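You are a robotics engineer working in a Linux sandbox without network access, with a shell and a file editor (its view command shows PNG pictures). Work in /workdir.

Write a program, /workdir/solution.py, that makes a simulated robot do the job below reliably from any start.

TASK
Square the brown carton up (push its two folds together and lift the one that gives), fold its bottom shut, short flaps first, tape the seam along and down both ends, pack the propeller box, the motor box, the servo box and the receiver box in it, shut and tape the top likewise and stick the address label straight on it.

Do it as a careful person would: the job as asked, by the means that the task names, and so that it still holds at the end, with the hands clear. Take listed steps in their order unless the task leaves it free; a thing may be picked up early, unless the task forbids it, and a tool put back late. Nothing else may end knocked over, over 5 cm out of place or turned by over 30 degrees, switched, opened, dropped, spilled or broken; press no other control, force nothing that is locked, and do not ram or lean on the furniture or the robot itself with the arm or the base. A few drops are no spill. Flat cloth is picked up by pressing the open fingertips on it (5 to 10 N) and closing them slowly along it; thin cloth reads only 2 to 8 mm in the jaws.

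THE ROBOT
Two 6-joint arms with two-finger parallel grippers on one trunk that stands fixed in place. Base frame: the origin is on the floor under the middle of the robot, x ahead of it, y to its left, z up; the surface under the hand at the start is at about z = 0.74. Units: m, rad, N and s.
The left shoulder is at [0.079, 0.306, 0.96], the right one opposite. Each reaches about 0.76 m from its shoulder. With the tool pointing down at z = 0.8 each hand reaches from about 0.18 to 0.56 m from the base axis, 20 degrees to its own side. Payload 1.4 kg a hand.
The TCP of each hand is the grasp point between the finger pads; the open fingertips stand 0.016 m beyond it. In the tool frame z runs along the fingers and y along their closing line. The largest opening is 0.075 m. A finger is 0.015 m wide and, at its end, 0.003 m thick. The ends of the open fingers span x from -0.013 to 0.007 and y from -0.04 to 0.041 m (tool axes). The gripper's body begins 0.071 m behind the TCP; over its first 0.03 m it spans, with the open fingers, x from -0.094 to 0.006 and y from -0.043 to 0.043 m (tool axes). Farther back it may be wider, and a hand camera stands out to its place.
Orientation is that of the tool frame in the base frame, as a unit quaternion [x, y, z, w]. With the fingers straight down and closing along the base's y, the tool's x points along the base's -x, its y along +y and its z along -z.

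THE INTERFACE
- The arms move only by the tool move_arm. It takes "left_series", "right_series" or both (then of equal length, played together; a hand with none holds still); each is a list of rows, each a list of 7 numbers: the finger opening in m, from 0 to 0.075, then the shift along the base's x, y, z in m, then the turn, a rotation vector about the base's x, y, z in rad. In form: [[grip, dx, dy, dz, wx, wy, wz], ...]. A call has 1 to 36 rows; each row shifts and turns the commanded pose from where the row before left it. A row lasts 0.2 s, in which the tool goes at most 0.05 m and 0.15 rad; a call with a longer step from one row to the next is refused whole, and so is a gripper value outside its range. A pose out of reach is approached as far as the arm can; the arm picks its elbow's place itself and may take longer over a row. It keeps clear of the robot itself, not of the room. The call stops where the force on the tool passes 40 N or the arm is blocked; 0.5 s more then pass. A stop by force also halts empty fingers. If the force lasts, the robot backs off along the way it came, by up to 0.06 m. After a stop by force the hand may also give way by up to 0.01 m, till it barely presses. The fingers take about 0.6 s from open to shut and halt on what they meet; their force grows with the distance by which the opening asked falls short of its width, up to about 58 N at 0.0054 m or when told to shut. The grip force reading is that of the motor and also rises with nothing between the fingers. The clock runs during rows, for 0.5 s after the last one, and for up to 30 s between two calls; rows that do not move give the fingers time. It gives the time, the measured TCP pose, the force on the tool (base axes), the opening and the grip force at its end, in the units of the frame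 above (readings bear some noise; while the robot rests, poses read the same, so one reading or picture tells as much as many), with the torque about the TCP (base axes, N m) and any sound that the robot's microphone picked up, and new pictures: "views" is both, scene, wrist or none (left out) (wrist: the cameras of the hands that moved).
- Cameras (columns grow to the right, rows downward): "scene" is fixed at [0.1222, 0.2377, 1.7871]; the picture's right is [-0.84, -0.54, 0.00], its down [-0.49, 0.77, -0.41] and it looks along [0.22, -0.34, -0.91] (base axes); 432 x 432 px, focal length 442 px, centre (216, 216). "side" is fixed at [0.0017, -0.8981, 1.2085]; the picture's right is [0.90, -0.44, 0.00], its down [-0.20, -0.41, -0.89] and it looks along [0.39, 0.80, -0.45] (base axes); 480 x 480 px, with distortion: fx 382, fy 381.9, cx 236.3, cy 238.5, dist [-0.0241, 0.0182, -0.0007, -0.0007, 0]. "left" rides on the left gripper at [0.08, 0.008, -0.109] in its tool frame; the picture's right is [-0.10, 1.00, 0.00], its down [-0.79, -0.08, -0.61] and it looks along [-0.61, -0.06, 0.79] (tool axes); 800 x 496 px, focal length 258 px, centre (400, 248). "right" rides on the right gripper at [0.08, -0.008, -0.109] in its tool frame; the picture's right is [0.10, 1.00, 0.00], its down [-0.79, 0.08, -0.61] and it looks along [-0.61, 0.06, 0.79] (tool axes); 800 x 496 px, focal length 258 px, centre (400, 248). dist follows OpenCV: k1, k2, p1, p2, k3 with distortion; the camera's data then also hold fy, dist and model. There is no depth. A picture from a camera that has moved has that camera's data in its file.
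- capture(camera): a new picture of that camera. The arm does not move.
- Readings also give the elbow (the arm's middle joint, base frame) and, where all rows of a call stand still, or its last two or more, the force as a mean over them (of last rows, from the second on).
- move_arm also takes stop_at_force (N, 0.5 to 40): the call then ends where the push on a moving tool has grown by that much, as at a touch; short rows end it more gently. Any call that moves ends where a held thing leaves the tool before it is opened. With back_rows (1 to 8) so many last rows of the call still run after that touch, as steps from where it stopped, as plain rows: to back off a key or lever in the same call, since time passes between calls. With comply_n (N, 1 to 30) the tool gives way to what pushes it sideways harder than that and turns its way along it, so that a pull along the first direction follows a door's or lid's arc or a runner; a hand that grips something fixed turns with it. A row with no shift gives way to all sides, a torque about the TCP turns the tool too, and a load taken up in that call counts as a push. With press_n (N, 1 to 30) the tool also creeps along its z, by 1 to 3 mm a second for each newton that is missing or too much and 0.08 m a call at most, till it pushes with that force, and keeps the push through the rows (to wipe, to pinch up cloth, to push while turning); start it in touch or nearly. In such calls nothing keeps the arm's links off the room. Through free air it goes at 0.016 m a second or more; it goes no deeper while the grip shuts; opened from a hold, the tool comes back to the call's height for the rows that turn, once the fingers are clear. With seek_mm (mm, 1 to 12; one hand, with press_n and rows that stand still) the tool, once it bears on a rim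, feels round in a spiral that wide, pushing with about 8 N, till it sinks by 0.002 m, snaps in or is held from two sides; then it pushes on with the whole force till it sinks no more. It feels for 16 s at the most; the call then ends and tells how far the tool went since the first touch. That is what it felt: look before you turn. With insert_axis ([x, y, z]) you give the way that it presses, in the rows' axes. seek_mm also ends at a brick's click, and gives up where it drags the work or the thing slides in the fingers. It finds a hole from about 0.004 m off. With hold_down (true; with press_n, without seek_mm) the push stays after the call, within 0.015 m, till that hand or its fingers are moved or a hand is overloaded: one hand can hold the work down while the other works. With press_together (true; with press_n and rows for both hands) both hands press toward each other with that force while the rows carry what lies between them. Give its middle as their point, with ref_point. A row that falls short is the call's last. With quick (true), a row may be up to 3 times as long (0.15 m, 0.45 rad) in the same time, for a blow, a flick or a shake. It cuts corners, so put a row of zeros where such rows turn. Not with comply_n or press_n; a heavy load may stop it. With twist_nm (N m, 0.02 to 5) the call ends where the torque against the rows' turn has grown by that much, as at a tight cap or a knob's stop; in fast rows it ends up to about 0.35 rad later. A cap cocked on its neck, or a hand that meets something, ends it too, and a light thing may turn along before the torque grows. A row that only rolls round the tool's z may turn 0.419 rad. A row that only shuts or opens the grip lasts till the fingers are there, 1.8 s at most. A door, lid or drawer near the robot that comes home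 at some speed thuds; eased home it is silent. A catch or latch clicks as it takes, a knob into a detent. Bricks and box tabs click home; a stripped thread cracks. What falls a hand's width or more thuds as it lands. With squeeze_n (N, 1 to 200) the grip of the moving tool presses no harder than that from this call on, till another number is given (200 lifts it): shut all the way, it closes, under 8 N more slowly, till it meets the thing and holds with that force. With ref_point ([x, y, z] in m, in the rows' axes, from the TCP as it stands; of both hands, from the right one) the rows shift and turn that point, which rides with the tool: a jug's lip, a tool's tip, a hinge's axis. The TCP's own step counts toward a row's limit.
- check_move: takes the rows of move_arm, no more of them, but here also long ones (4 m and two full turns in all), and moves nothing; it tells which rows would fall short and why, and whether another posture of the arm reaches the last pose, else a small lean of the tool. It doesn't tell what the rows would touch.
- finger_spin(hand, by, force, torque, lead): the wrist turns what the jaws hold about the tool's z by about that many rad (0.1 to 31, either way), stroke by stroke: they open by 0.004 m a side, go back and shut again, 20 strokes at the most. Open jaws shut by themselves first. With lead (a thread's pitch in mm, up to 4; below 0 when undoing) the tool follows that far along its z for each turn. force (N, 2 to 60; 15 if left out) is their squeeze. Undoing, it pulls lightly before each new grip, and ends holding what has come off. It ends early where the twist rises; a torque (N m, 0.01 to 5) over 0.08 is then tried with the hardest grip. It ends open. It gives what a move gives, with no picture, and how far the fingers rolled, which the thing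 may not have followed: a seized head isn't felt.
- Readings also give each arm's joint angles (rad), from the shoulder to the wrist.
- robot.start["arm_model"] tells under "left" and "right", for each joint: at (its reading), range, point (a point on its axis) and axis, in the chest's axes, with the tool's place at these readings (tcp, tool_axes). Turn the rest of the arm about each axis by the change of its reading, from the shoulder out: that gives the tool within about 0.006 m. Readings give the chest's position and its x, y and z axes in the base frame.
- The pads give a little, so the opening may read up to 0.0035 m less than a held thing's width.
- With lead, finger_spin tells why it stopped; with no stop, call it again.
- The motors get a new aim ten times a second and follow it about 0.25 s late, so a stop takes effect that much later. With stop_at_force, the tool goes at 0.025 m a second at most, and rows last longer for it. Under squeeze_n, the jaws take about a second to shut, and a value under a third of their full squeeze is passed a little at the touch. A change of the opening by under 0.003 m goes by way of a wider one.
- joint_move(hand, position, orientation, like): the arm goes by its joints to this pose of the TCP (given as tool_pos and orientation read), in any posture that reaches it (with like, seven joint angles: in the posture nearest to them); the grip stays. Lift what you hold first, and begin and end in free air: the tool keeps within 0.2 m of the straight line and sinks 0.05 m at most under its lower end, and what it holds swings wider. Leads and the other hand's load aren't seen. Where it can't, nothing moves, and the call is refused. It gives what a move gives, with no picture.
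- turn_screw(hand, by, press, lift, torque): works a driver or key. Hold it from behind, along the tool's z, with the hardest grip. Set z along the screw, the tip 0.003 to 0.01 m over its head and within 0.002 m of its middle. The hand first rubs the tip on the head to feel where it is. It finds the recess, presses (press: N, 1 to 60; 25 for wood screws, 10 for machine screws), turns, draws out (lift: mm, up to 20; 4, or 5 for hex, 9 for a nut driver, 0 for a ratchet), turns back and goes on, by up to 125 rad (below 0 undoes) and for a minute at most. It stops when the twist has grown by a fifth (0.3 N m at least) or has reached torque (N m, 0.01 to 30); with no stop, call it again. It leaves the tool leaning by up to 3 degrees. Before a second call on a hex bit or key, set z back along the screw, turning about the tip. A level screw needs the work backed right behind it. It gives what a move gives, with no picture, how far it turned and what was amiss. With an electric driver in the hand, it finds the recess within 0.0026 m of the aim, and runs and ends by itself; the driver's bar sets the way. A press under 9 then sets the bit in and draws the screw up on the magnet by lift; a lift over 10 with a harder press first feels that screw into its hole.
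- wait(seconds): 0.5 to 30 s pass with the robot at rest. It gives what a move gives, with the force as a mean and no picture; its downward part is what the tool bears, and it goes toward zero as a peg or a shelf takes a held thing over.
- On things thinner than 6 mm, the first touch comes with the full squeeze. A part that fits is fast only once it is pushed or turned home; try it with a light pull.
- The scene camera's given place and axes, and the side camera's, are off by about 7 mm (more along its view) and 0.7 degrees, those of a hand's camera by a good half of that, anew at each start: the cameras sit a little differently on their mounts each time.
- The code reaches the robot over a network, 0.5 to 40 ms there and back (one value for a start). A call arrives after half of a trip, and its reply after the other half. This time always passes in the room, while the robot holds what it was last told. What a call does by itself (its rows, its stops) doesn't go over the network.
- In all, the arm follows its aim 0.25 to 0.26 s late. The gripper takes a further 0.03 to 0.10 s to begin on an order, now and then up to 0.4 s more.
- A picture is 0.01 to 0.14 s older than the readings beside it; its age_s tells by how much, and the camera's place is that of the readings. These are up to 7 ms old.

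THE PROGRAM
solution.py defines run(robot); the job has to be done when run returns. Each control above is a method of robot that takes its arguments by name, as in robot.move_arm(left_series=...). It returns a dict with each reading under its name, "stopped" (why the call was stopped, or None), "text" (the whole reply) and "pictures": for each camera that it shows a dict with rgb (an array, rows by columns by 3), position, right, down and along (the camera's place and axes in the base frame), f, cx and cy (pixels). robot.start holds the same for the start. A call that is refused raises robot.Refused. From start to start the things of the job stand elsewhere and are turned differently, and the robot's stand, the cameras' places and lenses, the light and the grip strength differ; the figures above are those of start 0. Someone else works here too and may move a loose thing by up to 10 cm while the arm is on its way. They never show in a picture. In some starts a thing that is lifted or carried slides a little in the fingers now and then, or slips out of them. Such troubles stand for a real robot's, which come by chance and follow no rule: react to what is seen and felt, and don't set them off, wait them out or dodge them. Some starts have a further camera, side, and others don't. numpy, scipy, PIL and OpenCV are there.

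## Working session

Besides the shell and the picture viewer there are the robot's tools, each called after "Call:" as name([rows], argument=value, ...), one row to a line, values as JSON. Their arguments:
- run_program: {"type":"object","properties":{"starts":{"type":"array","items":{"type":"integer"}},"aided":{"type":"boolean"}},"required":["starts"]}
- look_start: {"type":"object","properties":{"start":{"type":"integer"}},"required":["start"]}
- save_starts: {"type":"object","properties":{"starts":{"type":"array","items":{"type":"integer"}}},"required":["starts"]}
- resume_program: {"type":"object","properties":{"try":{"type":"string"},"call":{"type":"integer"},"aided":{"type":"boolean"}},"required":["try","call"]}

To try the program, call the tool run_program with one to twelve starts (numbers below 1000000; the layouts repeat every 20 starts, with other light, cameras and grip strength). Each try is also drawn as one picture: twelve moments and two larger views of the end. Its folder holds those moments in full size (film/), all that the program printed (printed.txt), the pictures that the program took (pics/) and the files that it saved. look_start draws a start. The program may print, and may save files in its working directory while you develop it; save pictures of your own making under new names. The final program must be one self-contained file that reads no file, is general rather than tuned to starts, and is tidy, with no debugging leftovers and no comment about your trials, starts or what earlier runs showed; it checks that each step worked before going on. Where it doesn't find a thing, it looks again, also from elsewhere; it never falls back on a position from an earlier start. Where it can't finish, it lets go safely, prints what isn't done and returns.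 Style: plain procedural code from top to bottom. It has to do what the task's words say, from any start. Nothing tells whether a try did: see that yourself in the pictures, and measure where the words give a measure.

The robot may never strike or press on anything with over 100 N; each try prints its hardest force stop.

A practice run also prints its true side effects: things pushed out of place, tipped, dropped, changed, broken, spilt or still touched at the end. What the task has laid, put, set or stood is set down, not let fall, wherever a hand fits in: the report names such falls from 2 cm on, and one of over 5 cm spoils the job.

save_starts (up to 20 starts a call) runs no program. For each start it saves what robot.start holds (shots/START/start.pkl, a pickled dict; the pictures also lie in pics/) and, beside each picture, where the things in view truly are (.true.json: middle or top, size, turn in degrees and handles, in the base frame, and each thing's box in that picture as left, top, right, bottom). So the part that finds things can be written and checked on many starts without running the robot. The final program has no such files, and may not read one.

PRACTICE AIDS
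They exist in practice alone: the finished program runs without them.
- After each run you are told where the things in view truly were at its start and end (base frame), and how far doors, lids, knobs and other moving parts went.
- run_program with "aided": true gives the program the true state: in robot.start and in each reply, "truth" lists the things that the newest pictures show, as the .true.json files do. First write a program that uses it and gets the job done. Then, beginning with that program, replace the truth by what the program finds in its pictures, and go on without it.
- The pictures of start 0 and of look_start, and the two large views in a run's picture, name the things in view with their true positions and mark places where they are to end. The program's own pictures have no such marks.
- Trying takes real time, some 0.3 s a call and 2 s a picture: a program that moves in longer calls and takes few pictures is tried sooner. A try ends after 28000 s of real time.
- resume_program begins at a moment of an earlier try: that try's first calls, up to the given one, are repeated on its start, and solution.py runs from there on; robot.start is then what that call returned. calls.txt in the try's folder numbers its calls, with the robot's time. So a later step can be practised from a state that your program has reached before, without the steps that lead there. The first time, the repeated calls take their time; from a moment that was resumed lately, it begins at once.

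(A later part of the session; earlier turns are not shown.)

```bash
cd /workdir/dev; cat D; cat wrap.py; cat G
```

```text
#!/bin/bash
# D "layouts" "layouts": two dry runs side by side
cd /workdir/dev; export OMP_NUM_THREADS=1 OPENBLAS_NUM_THREADS=1
python3 dry.py $1 > ../tmp/d1.txt 2>&1 & python3 dry.py $2 > ../tmp/d2.txt 2>&1; wait
cat ../tmp/d1.txt ../tmp/d2.txt | grep "^==" | cut -c1-420; cat ../tmp/d1.txt ../tmp/d2.txt | grep -v "^==" | sort | cut -c1-150
# ---- development wrapper ----
import pickle, time, sys, glob, traceback
np.set_printoptions(precision=3, suppress=True, linewidth=220)
RESUME=None; LAST=99; EXTRA=None
KNOWN=('stops so far','left_','right_','chest','truth','pictures','text','stopped','taken','left joints allow','right joints allow')
SKIP=('run','attempt','play','go','go_both','<lambda>','<genexpr>','<dictcomp>','<listcomp>','g','caller','dbg','look','pause')
TRUE={}
def caller(n=2): return '<'.join([f.name for f in traceback.extract_stack() if f.name not in SKIP][::-1][:n])
class Logged:
    def __init__(s, robot):
        s.r=robot; s.out=open('log.txt','w',buffering=1); s.std=sys.stdout; sys.stdout=s.out; s.start=robot.start; s.Refused=robot.Refused; s.n=0; s.t0=time.time()
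    def keep(s,name,kw,r):
        e={k:v for k,v in r.items() if k!='pictures'}
        e['pictures']={c:{k:v for k,v in p.items() if k!='rgb'} for c,p in r.get('pictures',{}).items()}
        if 'truth' in r: TRUE.update({t['name']:dict(t,call=s.n) for t in r['truth']})
        with open('log.pkl','ab') as f: pickle.dump((s.n,name,kw,e,{k:v for k,v in S.items() if k not in('robot','reading')}),f)
        for c,p in r.get('pictures',{}).items(): cv2.imwrite(f'p{s.n:03d}_{c}.png',p['rgb'][...,::-1],[cv2.IMWRITE_PNG_COMPRESSION,1])
    def __getattr__(s,name):
        f=getattr(s.r,name)
        def g(**kw):
            r=f(**kw); s.n+=1; s.keep(name,kw,r)
            if name=='capture': print(f'#{s.n} pic {kw["camera"]} {caller(1)}'); return r
            extra={k:v for k,v in r.items() if not (k=='t' or k.startswith(KNOWN))}
            out=f"#{s.n} t={r.get('t'):.0f} {caller()} "
            for h in HANDS:
                if h+'_series' in kw or kw.get('hand')==h:
                    T=truly(h,as_read(h,r),S['error'][h]); A=aimed(h)
                    out+=f"{h[0].upper()} e={','.join('%.0f'%v for v in (T[:3,3]-A[:3,3])*1000)} a={np.degrees(apart(A,T)[1]):.0f} F={','.join('%.0f'%v for v in r[h+'_force'])} g={r[h+'_finger_gap']*1e3:.1f} "
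            if r.get('stopped'): out+=' STOP '+str(r['stopped']).replace('the force on the tool ','').replace('stopped in ','').split(';')[0][:90]
            if extra: out+=' !'+str(list(extra.values()))[:200]
            print(out)
            return r
        return g
def true_carton(recent=4):
    T={k[13:]:t for k,t in TRUE.items() if k.startswith('brown carton') and t['call']>=S['robot'].n-recent}
    if not T: return ''
    out=''
    if '' in T and 'back wall' in T:
        f,b=np.array(T['']['centre']),np.array(T['back wall']['centre']); m=(f+b)/2; out+=f"mid {m[0]:.3f} {m[1]:.3f} {m[2]-TABLE:.3f} "
    if '' in T: out+=f"yaw {T['']['yaw']:.0f} tilt {T[''].get('tilt',0):.0f} "
    return out+' '.join(sorted(''.join(w[0] for w in k.split()[:2]).upper()+'=%.0f'%t['now'] for k,t in T.items() if 'now' in t and (abs(t['now'])>=1.5 if 'flap' in k else k=='left wall')))
def state(x): return f"{x[0]:.3f} {x[1]:.3f} yaw {np.degrees(x[2]):.1f} sh {np.degrees(x[3]):.0f} up {np.degrees(x[4:8]).round().astype(int)} lo {np.degrees(x[8:12]).round().astype(int)} {'L' if x[12]>.5 else ''}"
def dbg(tag,*a):
    if tag=='carton': print('  > carton',state(a[0]) if a[0] is not None else None,'share %.2f'%a[1],'| TRUE',true_carton())
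    elif tag=='guess': print('    guess',state(a[0]),'->',state(a[1]),'%.2f %.2f'%a[2:4])
    elif tag=='spot':
        t=TRUE.get({'label':'address label','gun':'red tape gun'}.get(a[0],a[0])); e=''
        if t:
            per={'label':180,'gun':360,'motor box':90}.get(a[0],180)
            e=f"| err {np.round((a[1][:2]-t['centre'][:2])*1e3)} {(np.degrees(a[1][2])-t['yaw']-90*(a[0]=='label')+per/2)%per-per/2:.0f} z {t['centre'][2]-TABLE:.3f} age {S['robot'].n-t['call']}"
        print('  > spot',a[0],a[1],'%.2f %.2f'%a[2:4],a[4],e)
    elif tag=='merit': pass
    elif tag=='show':
        for c in ('scene','side'):
            if c in S['mount']: S['robot'].capture(camera=c)
        print('  > show',a[0],true_carton(2))
    elif tag=='trouble':
        print('  > TROUBLE',sys.exc_info()[1],'@','<'.join([f.name for f in traceback.extract_tb(sys.exc_info()[2])][::-1][:6])); dbg('show','trouble')
        print(f'call {S["robot"].n} trouble:',str(sys.exc_info()[1])[:90],'@','<'.join([f.name for f in traceback.extract_tb(sys.exc_info()[2]) if f.name not in SKIP+('require',)][::-1][:3]),file=S['robot'].std)
    else: print('  >',tag,*[np.round(v,4) if isinstance(v,(float,np.floating)) else str(v).replace('\n','') for v in a])
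def run(robot):
    L=Logged(robot); DBG[0]=dbg; first=0
    try:
        if RESUME:
            with open(glob.glob(f'/workdir/runs/{RESUME[0]}*')[0]+'/log.pkl','rb') as f:
                while True:
                    e=pickle.load(f)
                    if e[0]==RESUME[1]: break
            S['missed']=set(); S.update(e[4]); S.update(robot=L,reading=robot.start); L.n=RESUME[1]; first=S['step']
        else:
            begin(L); furnish(); S.update(packed=[], strips=[], tries=0, step=0)
        L.keep('start',{},robot.start)
        if EXTRA: return EXTRA()
        for k,(what,step,tries) in enumerate(STEPS):
            if first<=k<=LAST:
                S['step']=k; pause(0.5); print(f'== MARK {k} {what}: call {L.n} t={S["reading"]["t"]:.0f} wall {time.time()-L.t0:.0f} cpu {time.process_time():.0f}')
                if not attempt(step,tries):
                    print('NOT DONE',k,what,file=L.std); break
        attempt(let_go,2); attempt(return_label,2); dbg('show','end')
        print('end: call',L.n,'t',S['reading']['t'],'wall %.0f'%(time.time()-L.t0),true_carton(),file=L.std)
    except Exception:
        print(traceback.format_exc()); print(traceback.format_exc()[-900:],file=L.std)
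#!/bin/bash
# G RUN_startK [from [to]] : summary lines, or everything between two calls
f=$(ls -d /workdir/runs/*$1 | tail -1)/log.txt
if [ -z "$2" ]; then awk '/^#/{n=substr($1,2)} /^==|^  > |Trouble|STOP|!|backing/ && !/> (roll|carry|room|bare)/{print (substr($0,1,1)=="#"?"":n) $0}' $f | cut -c1-210
else awk -v a=$2 -v b=${3:-99999} '/^#/{n=substr($1,2)+0} n>=a&&n<=b' $f | grep -v " pic " | cut -c1-210; fi
```

```bash
cd /workdir/dev; ./D "1 4" "15 7" | grep -v "^release\|^lower" | head -30; python3 build.py dev 077_start141 284; ./G 077_start141 | tail -32 | cut -c1-170
```

```text
== 1 t=980 calls=462 cpu=77 gun:r(180, -15, 0)->[ 460 -440]-10 pro:r(0, 10, 0)->[ 240 -420]120 ser:l(180, 0, 0)->[300 200]-0 [0,-12] [12,0] gun:r(180, 0, 0)->[ 400 -400]40 mot:l(0, 0, 0)->[260 100]-0 rec:l(0, 0, 0)->[260  80]30 (10,90)
== 4 t=962 calls=436 cpu=69 gun:r(180, 0, 0)->[ 280 -580]-0 pro:r(0, 0, 0)->[ 500 -460]60 ser:r(0, 0, 0)->[ 200 -480]90 [-12,-6] [0,0] rec:l(180, 0, 0)->[280  80]30 (0,90)
== 15 t=941 calls=442 cpu=68 gun:r(180, -15, 0)->[ 460 -440]-10 pro:r(0, 20, 0)->[ 260 -400]60 [0,0] gun:r(180, 0, 0)->[ 420 -400]40 mot:l(90, 0, 0)->[280 100]30 ser:l(0, 0, 0)->[280 100]30 rec:l(0, 0, 0)->[280 100]30 (0,90)
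== 7 t=963 calls=448 cpu=70 gun:r(180, -15, 0)->[ 220 -540]-10 pro:r(0, 0, 0)->[ 440 -540]150 mot:l(0, 0, 0)->[300 120]-0 [0,-12] [12,0] ser:l(180, -10, 0)->[280  80]-0 rec:l(180, 0, 0)->[280  80]-0 (0,90)
carry<clamp_and_carry<turn_over l motor box 4:2
clamp_and_carry<turn_over l motor box 4:2
press_down<tape_off<tape_seam b arms 15:0 7:0
press_down<tape_off<tape_seam b arms 1:0 4:-0
roll<tape_off<tape_seam r stand 4:-5
sink<meet_folds<drag r gun 4:1
sink<meet_folds<open_up r gun 4:3
take<move<make_room r stand 1:-2
take<move<make_room r stand 7:-1
2453 lines
183  > show bent mid 0.343 -0.136 0.088 yaw -97 tilt 0 LW=100
192  > carton 0.342 -0.144 yaw -7.2 sh -4 up [-3 -5  1  1] lo [ 0  0  0 -1] L share 0.88 | TRUE mid 0.342 -0.146 0.089 yaw -97 tilt 0 LW=93
193== MARK 2 stand it up: call 193 t=311 wall 464 cpu 66
217  > carton 0.384 -0.125 yaw 5.1 sh -0 up [ 0 -1 -1  1] lo [-1  2 -1 -1]  share 0.86 | TRUE mid 0.384 -0.126 0.136 yaw -85 tilt 90 BT=2 LW=89
228  > pinched [0.003 0.003]
244  > carton 0.391 -0.132 yaw 33.1 sh -1 up [ 0 -1 -5  1] lo [-2  1  0  0]  share 0.82 | TRUE mid 0.390 -0.133 0.136 yaw -57 tilt 90 LB=-5 LW=88
245== MARK 3 fold the bottom's short flaps: call 245 t=402 wall 550 cpu 76
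262  > carton 0.388 -0.128 yaw 32.3 sh -2 up [-2  2 85 88] lo [ 0  0  2 -1]  share 0.82 | TRUE mid 0.388 -0.133 0.136 yaw -57 tilt 90 FB=-2 LB=92 LW=88 RB=90
263== MARK 4 fold the bottom's long flaps: call 263 t=447 wall 588 cpu 80
274  > show both mid 0.385 -0.132 0.136 yaw -55 tilt 90 BB=90 FB=89 LB=92 LW=88 RB=90
283  > carton 0.386 -0.128 yaw 34.8 sh -2 up [54 54 88 85] lo [-3  1  1  0]  share 0.86 | TRUE mid 0.386 -0.132 0.136 yaw -55 tilt 90 BB=53 FB=53 LB=92 LW=88 RB=90
284== MARK 5 tape the bottom: call 284 t=508 wall 641 cpu 85
284Trouble: there is no place to put the gun
284  > TROUBLE there is no place to put the gun @ plan_move<move<fetch<tape_seam<tape<attempt
286  > show trouble yaw -55 tilt 90 FB=53 RB=90
303  > carton 0.385 -0.127 yaw 34.7 sh -2 up [55 54 86 83] lo [0 2 2 0]  share 0.83 | TRUE mid 0.386 -0.132 0.136 yaw -55 tilt 90 BB=53 FB=53 LB=92 LW=88 RB=90
303Trouble: there is no place to put the gun
303  > TROUBLE there is no place to put the gun @ plan_move<move<fetch<tape_seam<tape<attempt
305  > show trouble yaw -55 tilt 90 FB=53 RB=90
322  > carton 0.385 -0.126 yaw 34.7 sh -2 up [55 54 86 81] lo [0 2 2 0]  share 0.84 | TRUE mid 0.386 -0.132 0.136 yaw -55 tilt 90 BB=53 FB=53 LB=92 LW=88 RB=90
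322Trouble: there is no place to put the gun
322  > TROUBLE there is no place to put the gun @ plan_move<move<fetch<tape_seam<tape<attempt
324  > show trouble yaw -55 tilt 90 FB=53 RB=90
341  > carton 0.386 -0.127 yaw 34.7 sh -2 up [54 53 87 78] lo [-1  1  2  0]  share 0.83 | TRUE mid 0.386 -0.132 0.136 yaw -55 tilt 90 BB=53 FB=53 LB=92 LW=88 RB=90
341Trouble: there is no place to put the gun
341  > TROUBLE there is no place to put the gun @ plan_move<move<fetch<tape_seam<tape<attempt
343  > show trouble yaw -55 tilt 90 FB=53 RB=90
360  > carton 0.385 -0.126 yaw 34.7 sh -2 up [54 52 85 78] lo [0 2 2 0]  share 0.80 | TRUE mid 0.386 -0.132 0.136 yaw -55 tilt 90 BB=53 FB=53 LB=92 LW=88 RB=90
360Trouble: there is no place to put the gun
360  > TROUBLE there is no place to put the gun @ plan_move<move<fetch<tape_seam<tape<attempt
362  > show trouble yaw -55 tilt 90 FB=53 RB=90
374  > show end yaw -55 tilt 90 FB=53 RB=90
```

Call:
resume_program(try="077_start141", call=284, aided=true)

```text
start 141: the program ran to its end; ended at 1499 s after 583 calls; force stops 0; side effects: none; picture: runs/078_start141/film.png
truly, at the start (base frame, m): brown carton middle [0.351, 0.012, 0.742], turned -103.0 degrees; propeller box middle [0.527, -0.115, 0.757], turned -105.0 degrees; brown carton inside top [0.307, 0.021, 0.828], turned -103.0 degrees; motor box middle [0.291, 0.357, 0.76], turned -96.0 degrees; servo box middle [0.386, 0.182, 0.758], turned -29.0 degrees; receiver box middle [0.397, 0.271, 0.753], turned -80.0 degrees; address label middle [0.531, 0.243, 0.815], turned -103.0 degrees; brown carton back bottom flap middle [0.222, -0.134, 0.752], turned to 0.0 degrees (shut 90.0, open 0.0); brown carton back wall middle [0.314, -0.154, 0.752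], turned to 178.0 degrees (shut 90.0, open 0.0); brown carton front bottom flap middle [0.259, 0.032, 0.742], turned to 0.0 degrees (shut 90.0, open 0.0); brown carton left bottom flap middle [0.271, 0.066, 0.749], turned to 0.0 degrees (shut 90.0, open 0.0); brown carton left wall middle [0.359, 0.046, 0.749], turned to 2.0 degrees (shut 90.0, open 0.0); brown carton back top flap middle [0.405, -0.175, 0.752], turned to 0.0 degrees (shut 90.0, open 0.0); label feeder middle [0.557, 0.237, 0.777], turned -103.0 degrees; brown carton front top flap middle [0.443, -0.009, 0.742], turned to 0.0 degrees (shut 90.0, open 0.0); brown carton left top flap middle [0.446, 0.026, 0.749], turned to 0.0 degrees (shut 90.0, open 0.0)
truly, at the end (base frame, m): brown carton middle [0.474, -0.104, 0.792], turned -66.0 degrees; address label middle [0.435, -0.122, 0.845], turned -156.0 degrees; red tape gun middle [0.389, -0.422, 0.769], turned 30.0 degrees; brown carton right top flap middle [0.426, -0.214, 0.839], turned to 89.9 degrees (shut 90.0, open 0.0); brown carton right wall middle [0.445, -0.253, 0.792], turned to 87.7 degrees (shut 90.0, open 0.0); washing basket middle [0.394, -0.752, 0.775], turned 167.0 degrees; brown carton back wall middle [0.318, -0.18, 0.792], turned to 92.3 degrees (shut 90.0, open 0.0); brown carton back top flap middle [0.357, -0.162, 0.843], turned to 89.9 degrees (shut 90.0, open 0.0); folded t-shirt middle [0.013, -0.727, 0.769], turned 169.0 degrees; label feeder middle [0.557, 0.237, 0.777], turned -103.0 degrees; folded t-shirt middle [0.022, -0.732, 0.749], turned 166.0 degrees; brown carton back bottom flap middle [0.357, -0.162, 0.742], turned to 90.0 degrees (shut 90.0, open 0.0); brown carton front top flap middle [0.434, -0.121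, 0.843], turned to 90.2 degrees (shut 90.0, open 0.0)
truly, parts that move: brown carton back bottom flap turns from 90 (shut) to 0 (open) degrees: 0 at the start, -0.5 to 90.3 on the way, 90 at the end; brown carton back wall turns from 90 (shut) to 0 (open) degrees: 178 at the start, 45 to 178 on the way, 92.3 at the end; brown carton front bottom flap turns from 90 (shut) to 0 (open) degrees: 0 at the start, -1.5 to 90.3 on the way, 90 at the end; brown carton left bottom flap turns from 90 (shut) to 0 (open) degrees: 0 at the start, -21.1 to 151.1 on the way, 89.7 at the end; brown carton left wall turns from 90 (shut) to 0 (open) degrees: 2 at the start, 2 to 135 on the way, 87.7 at the end; brown carton back top flap turns from 90 (shut) to 0 (open) degrees: 0 at the start, 0 to 90.3 on the way, 89.9 at the end; brown carton front top flap turns from 90 (shut) to 0 (open) degrees: 0 at the start, -1.5 to 90.3 on the way, 90.2 at the end; brown carton left top flap turns from 90 (shut) to 0 (open) degrees: 0 at the start, 0 to 94.7 on the way, 89.9 at the end
end: call 867 t 1497.8 wall 1002 mid 0.396 -0.142 0.052 yaw -66 tilt 90 BB=90 BT=90 FB=90 FT=90 LT=90 LW=88 RT=90
```

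View /workdir/runs/078_start141/film.png

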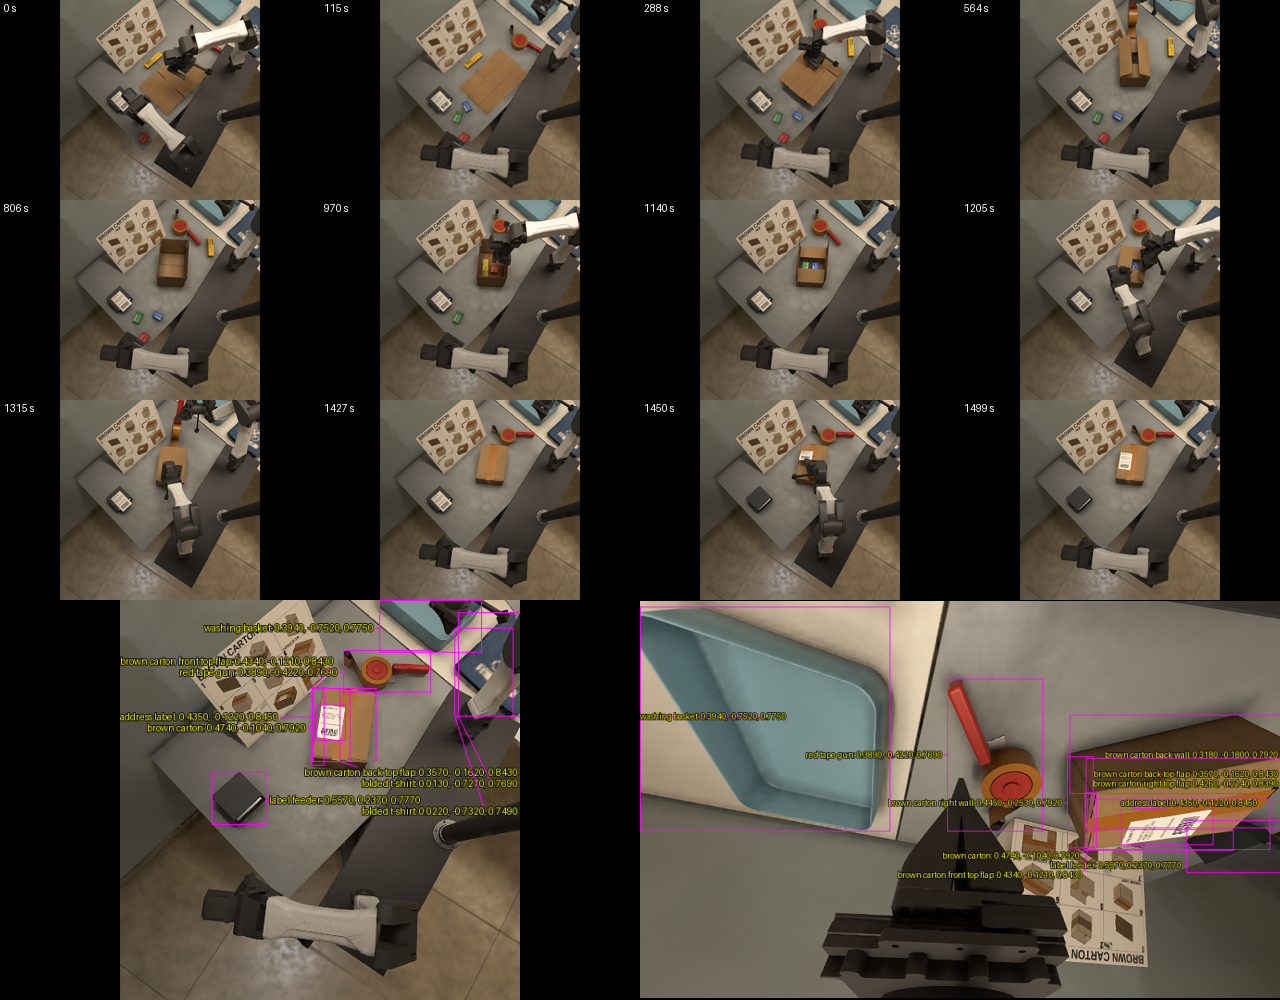

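```bash
cd /workdir/dev; cat cam.py body.py motion.py plan.py
```

```text
from core import *


def view_of(picture):
    """A picture with its camera's pose as a matrix."""
    R = np.column_stack([picture["right"], picture["down"], picture["along"]])
    u, _, vt = np.linalg.svd(R)
    return dict(rgb=picture["rgb"], smooth=cv2.GaussianBlur(picture["rgb"].astype(np.float32), (0, 0), 0.6), T=pose(picture["position"], u @ vt),
                f=picture["f"], fy=picture.get("fy", picture["f"]), c=np.array([picture["cx"], picture["cy"]]) - 0.5, dist=picture.get("dist"))


def project(view, points, T=None):
    T = view["T"] if T is None else T
    p = (np.asarray(points, float) - T[:3, 3]) @ T[:3, :3]
    n = p[..., :2] / np.maximum(p[..., 2:], 0.005)
    if view["dist"] is not None:
        r2 = np.minimum((n ** 2).sum(-1, keepdims=True), 2)
        n = n * (1 + view["dist"][0] * r2 + view["dist"][1] * r2 * r2)
    return n * [view["f"], view["fy"]] + view["c"]


def on_plane(view, pixels, height):
    n = (np.asarray(pixels, float) - view["c"]) / [view["f"], view["fy"]]
    rays = np.concatenate([n, np.ones(n.shape[:-1] + (1,))], -1) @ view["T"][:3, :3].T
    return view["T"][:3, 3] + rays * ((height - view["T"][2, 3]) / np.minimum(rays[..., 2:], -1e-3))


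def sample(image, pixels):
    p = np.asarray(pixels, np.float32)
    flat = p.reshape(-1, p.shape[-2], 2) if p.ndim > 2 else p[None]
    out = cv2.remap(image, flat[..., 0], flat[..., 1], cv2.INTER_LINEAR, borderMode=cv2.BORDER_REPLICATE)
    return out.reshape(p.shape[:-1] + image.shape[2:])
from cam import *


def cuboid(lo, hi):
    return np.array([[x, y, z] for x in (lo[0], hi[0]) for y in (lo[1], hi[1]) for z in (lo[2], hi[2])], float)


def barrel(a, b, radius, n=8):
    R = aim(np.subtract(b, a), [0.31, 0.52, 0.79])
    ring = radius * np.array([np.cos(t) * R[:, 0] + np.sin(t) * R[:, 1] for t in np.arange(n) * 2 * np.pi / n])
    return np.vstack([ring + a, ring + b])


def hand_parts(hand, opening):
    """Convex pieces of a hand, as corner points in the tool frame."""
    parts = []
    for s in (-1, 1):
        g = opening / 2
        parts.append(np.array([[x, s * (g + y), z] for x, y, z in (
            (0.006, 0, 0.016), (-0.011, 0, 0.016), (0.006, 0.003, 0.016), (-0.011, 0.003, 0.016), (0.006, 0.008, -0.008),
            (0.006, 0, -0.06), (0.006, 0.022, -0.06), (-0.05, 0, -0.045), (-0.05, 0.022, -0.06), (-0.05, 0, -0.06))]))
        parts.append(cuboid((-0.094, s * (g - 0.015), -0.067), (0.006, s * (g + 0.022), -0.056)))
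    parts.append(cuboid((-0.078, -0.043, -0.093), (-0.011, 0.043, -0.064)))
    parts.append(barrel((-0.0445, 0, -0.09), (-0.0445, 0, -0.2), 0.031))
    y = 0.008 if hand == "left" else -0.008
    parts.append(barrel((0.083, y, -0.112), (0.1, y, -0.134), 0.018))
    parts.append(barrel((0.09, y, -0.125), (-0.02, 0, -0.14), 0.006, 4))
    return parts


def hand_body(hand, opening):
    """Corner points of the hand behind its fingers, in the tool frame."""
    points = np.vstack(hand_parts(hand, opening))
    return points[points[:, 2] < -0.04]


def arm_parts(hand, T, opening):
    """Convex pieces of a whole arm in the base frame, for this tool pose."""
    q = joints(hand, T)[0]
    shoulder, elbow, first, second, _ = links(hand, q)
    across = turn(q[0] * Z) @ Y
    out = -np.cross(across, unit(second - first))
    bent = elbow + 0.06 * np.cross(unit(first - elbow), across)
    return [apply(T, p) for p in hand_parts(hand, opening)] + [
        barrel(second + 0.03 * out, second + 0.078 * out, 0.033), barrel(first, second + 0.04 * out - 0.03 * unit(second - first), 0.03),
        barrel(first - 0.035 * across, first + 0.035 * across, 0.035), barrel(first, bent, 0.038),
        barrel(elbow, bent, 0.05), barrel(shoulder, elbow, 0.042)]


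def paint(view, parts, grow=0):
    """The picture's mask of these convex pieces."""
    mask = np.zeros(view["rgb"].shape[:2], np.uint8)
    for part in parts:
        depth = (part - view["T"][:3, 3]) @ view["T"][:3, 2] - 0.015
        a, b = np.nonzero((depth[:, None] > 0) & (depth < 0))
        part = np.vstack([part[depth > 0], part[a] + (part[b] - part[a]) * (depth[a] / (depth[a] - depth[b]))[:, None]])
        if len(part) > 2:
            cv2.fillConvexPoly(mask, cv2.convexHull(project(view, part).round().astype(np.int32)), 1)
    return cv2.dilate(mask, cv2.getStructuringElement(cv2.MORPH_ELLIPSE, (2 * grow + 1,) * 2)) if grow else mask
from cam import *

NO_LOAD = np.zeros((0, 4))
TIP = np.array([-0.0025, 0, 0.016])


class Trouble(Exception):
    """A step did not work."""


def require(condition, complaint):
    if not condition:
        raise Trouble(complaint)


def as_read(hand, reading=None):
    r = reading or S["reading"]
    return pose(r[hand + "_tool_pos"], Rotation.from_quat(r[hand + "_orientation"]).as_matrix())


def truly(hand, T, error):
    """Where the tool is when it reads T. error holds six joint offsets and a shift."""
    return shifted(links(hand, joints(hand, T)[0] + error[:6])[-1], error[6:])


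def to_read(hand, T):
    """What the tool reads when it is at T, or as near as the joints' ends allow."""
    error = S["error"][hand]
    return links(hand, np.clip(joints(hand, shifted(T, -error[6:]))[0] - error[:6], *(LIMITS + (0.015, -0.015)).T))[-1]


def stretch_left(hand, T):
    """How far (rad) the elbow reads from straight with the tool at T. The readings go astray near there."""
    return joints(hand, shifted(T, -S["error"][hand][6:]))[0][2] - KINK - 0.2


def measured(hand):
    return truly(hand, as_read(hand), S["error"][hand])


def force(hand):
    return np.array(S["reading"][hand + "_force"])


def gap(hand):
    return S["reading"][hand + "_finger_gap"]


def aimed(hand):
    return truly(hand, S["sent"][hand], S["error"][hand])


def begin(robot):
    S.update(robot=robot, reading=robot.start, error={h: np.zeros(9) for h in HANDS}, grey={}, world={}, things={}, held={}, guesses=[], heard="")
    S.update(packed=[], strips=[], missed=set(), tries=0)
    S["load"] = {h: NO_LOAD for h in HANDS}
    S["sent"] = {h: as_read(h) for h in HANDS}
    S["grip"] = {h: min(OPEN, gap(h)) for h in HANDS}
    S["mount"] = {h: inv(as_read(h)) @ view_of(robot.start["pictures"][h])["T"] for h in HANDS}
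    S["mount"].update({c: view_of(p)["T"] for c, p in robot.start["pictures"].items() if c not in HANDS})


def line(A, B, speed=0.2, spin=0.62):
    """The poses, one a row, that lead from A to B."""
    d, a = apart(A, B)
    n = max(1, int(np.ceil(max(d / (0.2 * speed), a / (0.2 * spin)) - 1e-6)))
    return [blend(A, B, (i + 1) / n) for i in range(n)]


def route(hand, stops, speed=0.2, spin=0.62):
    rows, last = [], aimed(hand)
    for T in stops:
        rows += line(last, T, speed, spin)
        last = T
    return rows


def play(paths, grips=None, **options):
    """Play one pose a row for each hand in paths."""
    n = max(len(p) for p in paths.values())
    paths = {h: list(p) + [p[-1]] * (n - len(p)) for h, p in paths.items()}
    grips = {h: np.broadcast_to((grips or {}).get(h, S["grip"][h]), n) for h in paths}
    for h, path in paths.items():
        require(min(joints(h, T)[1] for T in path) > -0.08, f"the {h} hand cannot reach that far")
    for i in range(0, n, 36):
        series = {}
        for h, path in paths.items():
            rows, last = [], S["sent"][h]
            for T, g in zip(path[i:i + 36], grips[h][i:]):
                T = to_read(h, T)
                d, a = apart(last, T)
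                T = blend(last, T, min(1, 0.0499 / (d + 1e-9), 0.1499 / (a + 1e-9)))
                rows.append([float(v) for v in (g, *(T[:3, 3] - last[:3, 3]), *rotvec(T[:3, :3] @ last[:3, :3].T))])
                last = T
            series[h + "_series"] = rows
            S["sent"][h], S["grip"][h] = last, rows[-1][0]
        S["reading"] = r = S["robot"].move_arm(**series, **options)
        S["heard"] += str(r.get("heard"))
        if r["stopped"] or "short by" in r["text"]:
            for h in paths:
                S["sent"][h] = as_read(h)
            raise Trouble(r["stopped"] or "an arm fell short")


def go(hand, *stops, grip=None, speed=0.2, spin=0.62, **options):
    play({hand: route(hand, stops, speed, spin)}, None if grip is None else {hand: grip}, **options)


def go_both(left, right, grips=None, speed=0.2, spin=0.62, **options):
    """Take both hands through their lists of poses, in step."""
    paths, last = {h: [] for h in HANDS}, {h: aimed(h) for h in HANDS}
    for pair in zip(left, right):
        n = max(len(line(last[h], T, speed, spin)) for h, T in zip(HANDS, pair))
        for h, T in zip(HANDS, pair):
            paths[h] += [blend(last[h], T, (i + 1) / n) for i in range(n)]
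            last[h] = T
    play(paths, grips, **options)


def pause(seconds):
    S["reading"] = S["robot"].wait(seconds=seconds)


def settle(goals, within=0.002, tries=3):
    """Correct what the soft joints leave short of these poses. Gives each hand's lead, the shift that its aim needs."""
    for k in range(tries):
        paths = {}
        for h, T in goals.items():
            now, A = measured(h), aimed(h)
            d, a = apart(now, T)
            if np.linalg.norm(force(h)) > 15:
                continue
            if a > 0.035 and k == 0:
                paths[h] = line(A, pose(A[:3, 3] + T[:3, 3] - now[:3, 3], T[:3, :3] @ now[:3, :3].T @ A[:3, :3]))
            elif d > within:
                paths[h] = line(A, shifted(A, 0.85 * (T[:3, 3] - now[:3, 3])))
        if paths:
            play(paths)
    return {h: aimed(h)[:3, 3] - T[:3, 3] for h, T in goals.items()}


def tip(point, R):
    """The tool pose that has the fingertips' middle at this point."""
    return pose(point - R @ TIP, R)


def fingertip(T):
    return apply(T, TIP)


STIFF = np.array([250, 250, 200, 12, 14, 9])


def bearing(hand, T, push, point=TIP):
    """The aim that makes the soft arm stand at T while that point of the tool pushes with this force."""
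    q = joints(hand, T)[0]
    return links(hand, q + jacobian(hand, q).T @ np.r_[push, np.cross(T[:3, :3] @ point, push)] / STIFF)[-1]
from body import *
from motion import *

BEAM = cuboid((-0.07, -0.44, 0.79), (0.158, 0.44, 0.862))
POST = cuboid((-0.08, -0.03, 0.86), (-0.015, 0.03, 1.7))
MARGIN = 0.025
FINGER = np.array([[-0.0025, 0.002, 0.009, 0.008], [-0.005, 0.004, -0.005, 0.011], [-0.003, 0.006, -0.022, 0.011], [-0.022, 0.006, -0.024, 0.012],
                   *[[x, 0.01, -0.043, 0.012] for x in (-0.004, -0.022, -0.04)], *[[x, 0.008, -0.062, 0.014] for x in np.linspace(-0.085, -0.004, 5)]])
PALM = np.array([*[[x, y, -0.08, 0.021] for x in (-0.06, -0.03) for y in (-0.025, 0, 0.025)], *[[-0.0445, 0, z, 0.033] for z in (-0.11, -0.14, -0.17)],
                 [0.092, 0, -0.123, 0.027], *[[x, 0, -0.13, 0.012] for x in (0.005, 0.03, 0.055)]])
GIRTH = np.r_[0.033, 0.035, 0.035, [0.042] * 8]


def block(T, lo, hi):
    """A box to keep clear of, given by two corners in the frame T."""
    return inv(T @ pose(np.add(lo, hi) / 2)), np.abs(np.subtract(hi, lo)) / 2


def balls(hand, q, opening):
    """Middles and radii of spheres that cover the arm, the hand and what it holds."""
    shoulder, elbow, first, second, T = links(hand, q)
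    finger = FINGER + [0, opening / 2, 0, 0]
    own = np.vstack([finger, finger * [1, -1, 1, 1], PALM, S["load"][hand]])
    out = np.cross(unit(second - first), [-np.sin(q[0]), np.cos(q[0]), 0])
    arm = [second, second + 0.06 * out, (first + second) / 2, *np.linspace(first, elbow, 6), *np.linspace(elbow, shoulder, 4)[1:3]]
    return np.vstack([apply(T, own[:, :3]), arm]), np.r_[own[:, 3], GIRTH]


def corners_of(blocks):
    return [apply(inv(T), cuboid(-half, half)) for T, half in blocks]


def clearance(blocks):
    """A function that tells how far points stay from these blocks."""
    frames, halves = np.array([b[0][:3] for b in blocks]), np.array([b[1] for b in blocks])

    def distance(points):
        d = np.abs((points @ frames[:, :, :3].reshape(-1, 3).T).reshape(len(points), -1, 3) + frames[:, :, 3]) - halves
        return (np.linalg.norm(np.maximum(d, 0), axis=2) + np.minimum(d.max(2), 0)).min(1)

    return distance


def world_without(*names):
    return [b for name, blocks in S["world"].items() if name not in names for b in blocks]


def gauge(hand, ignore=(), also=()):
    """A function that tells how far the arm's spheres stay from the things known, the other arm and its own upper arm."""
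    other, from_things = HANDS[hand == "left"], clearance([*world_without(*ignore), *also])
    centres, sizes = balls(other, joints(other, aimed(other))[0], gap(other))

    def distance(points, radii):
        d = from_things(points)
        if other not in ignore:
            d = np.minimum(d, (np.linalg.norm(points[:, None] - centres, axis=2) - sizes).min(1))
        upper = np.vstack([points[-3:], BASE[hand], BASE[hand] - 0.06 * Z])
        d[:-10] = np.minimum(d[:-10], np.linalg.norm(points[:-10, None] - upper, axis=2).min(1) - 0.072)
        return d - radii

    return distance


def way(hand, q0, q1, opening):
    """Joint angles that lead from q0 to q1 clear of everything, or None."""
    distance = gauge(hand)
    ends = [(p, distance(p, r)) for p, r in (balls(hand, q, opening) for q in (q0, q1))]
    lever = np.array([0.5, 0.5, 0.45, 0.25, 0.2, 0.12]) + 0.2 * bool(len(S["load"][hand]))

    def free(a, b):
        s, length = 0, np.linalg.norm((b - a) * lever) + 1e-9
        while True:
            p, r = balls(hand, a + s * (b - a), opening)
            need = np.min([d - 0.002 + 0.15 * np.linalg.norm(p - at, axis=1) for at, d in ends], 0)
            spare = (distance(p, r) - np.minimum(need, MARGIN)).min()
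            if spare < 0 or s == 1:
                return spare >= 0
            s = min(1, s + (0.01 + spare) / length)

    if ends[1][1].min() < -0.03:
        return None
    if free(q0, q1):
        return [q0, q1]
    chance, trees, found = np.random.default_rng(0), [[[q0]], [[q1]]], []
    for i in range(1500):
        mine, others = trees[i % 2], trees[1 - i % 2]
        q = mine[chance.integers(len(mine))][-1] + chance.normal(0, chance.uniform(0.01, 0.1), 6) / lever
        q = np.clip(q, LIMITS[:, 0] + [0, 0, 0.5, 0, 0, 0] + 0.13, LIMITS[:, 1] - 0.13)
        a, b = (min(tree, key=lambda path: np.linalg.norm((path[-1] - q) * lever)) for tree in (mine, others))
        if free(a[-1], q):
            mine.append(a + [q])
            if free(q, b[-1]):
                found.append((a + [q] + b[::-1])[::1 - 2 * (i % 2)])
        if len(found) > 3 or (found and i > 400):
            break
    if not found:
        return None
    path = min(found, key=lambda p: np.linalg.norm(np.diff(p, axis=0) * lever, axis=1).sum())
    for _ in range(2):
        path, short = [a + s * (b - a) for a, b in zip(path, path[1:]) for s in (0, 0.5)] + path[-1:], []
        while len(path) > 1:
            short.append(path[0])
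            path = path[next((k for k in range(len(path) - 1, 1, -1) if free(path[0], path[k])), 1):]
        path = (short + path)[::-1]
    return path


def sweep(hand, q0, q1, pace=1):
    """The rows that take the arm from one set of joint angles to another."""
    fine = [links(hand, q0 + s * (q1 - q0))[-1] for s in np.linspace(0, 1, 13)]
    n = int(np.ceil(12 * max(max(d / 0.046, a / 0.14) for d, a in map(apart, fine, fine[1:])) / pace)) or 1
    return [links(hand, q0 + s * (q1 - q0))[-1] for s in np.arange(1, n + 1) / n]


def travel(hand, T, grip=None):
    """Take the hand through free air to this pose."""
    q, room = joints(hand, T)
    path = way(hand, joints(hand, aimed(hand))[0], q, max(gap(hand), grip or 0)) if room > -0.05 else None
    require(path, f"the {hand} hand finds no free way")
    rows = [row for a, b in zip(path, path[1:]) for row in sweep(hand, a, b, 0.7 if len(S["load"][hand]) else 1)]
    play({hand: rows}, None if grip is None else {hand: grip})


def hover(hand, T, grip=None):
    """Travel to this pose and settle there. Gives the hand's lead."""
    travel(hand, T, grip)
    return settle({hand: T})[hand]


def parking(hand):
    return pose([0.27, 0.42 if hand == "left" else -0.5, 0.98], aim([0.15, 0, -1], -X))


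def park(*hands):
    for hand in hands:
        if max(apart(aimed(hand), parking(hand))) > 0.03:
            travel(hand, parking(hand))


def furnish():
    """Note the table and the robot's stand."""
    S["world"] = {"table": [block(np.eye(4), (-1, -2, 0.5), (2, 2, TABLE))],
                  "stand": [block(np.eye(4), BEAM[0], BEAM[-1]), block(np.eye(4), POST[0] - 0.02, POST[-1] + 0.02)]}


def clear_of_stand(points):
    """How far a thing with these points lies in front of the robot's stand, whose beam hangs low over the table."""
    return np.where(np.abs(points[..., 1]) < BEAM[-1, 1] + 0.02, points[..., 0] - BEAM[-1, 0], 1).min(-1)


def axes(azimuth, lean, roll=0):
    """Tool axes with the fingers leaning from straight down toward this azimuth. With no roll the camera is behind them."""
    return rot(Z, azimuth) @ rot(Y, -lean) @ aim(-Z, -X) @ rot(Z, roll)
```

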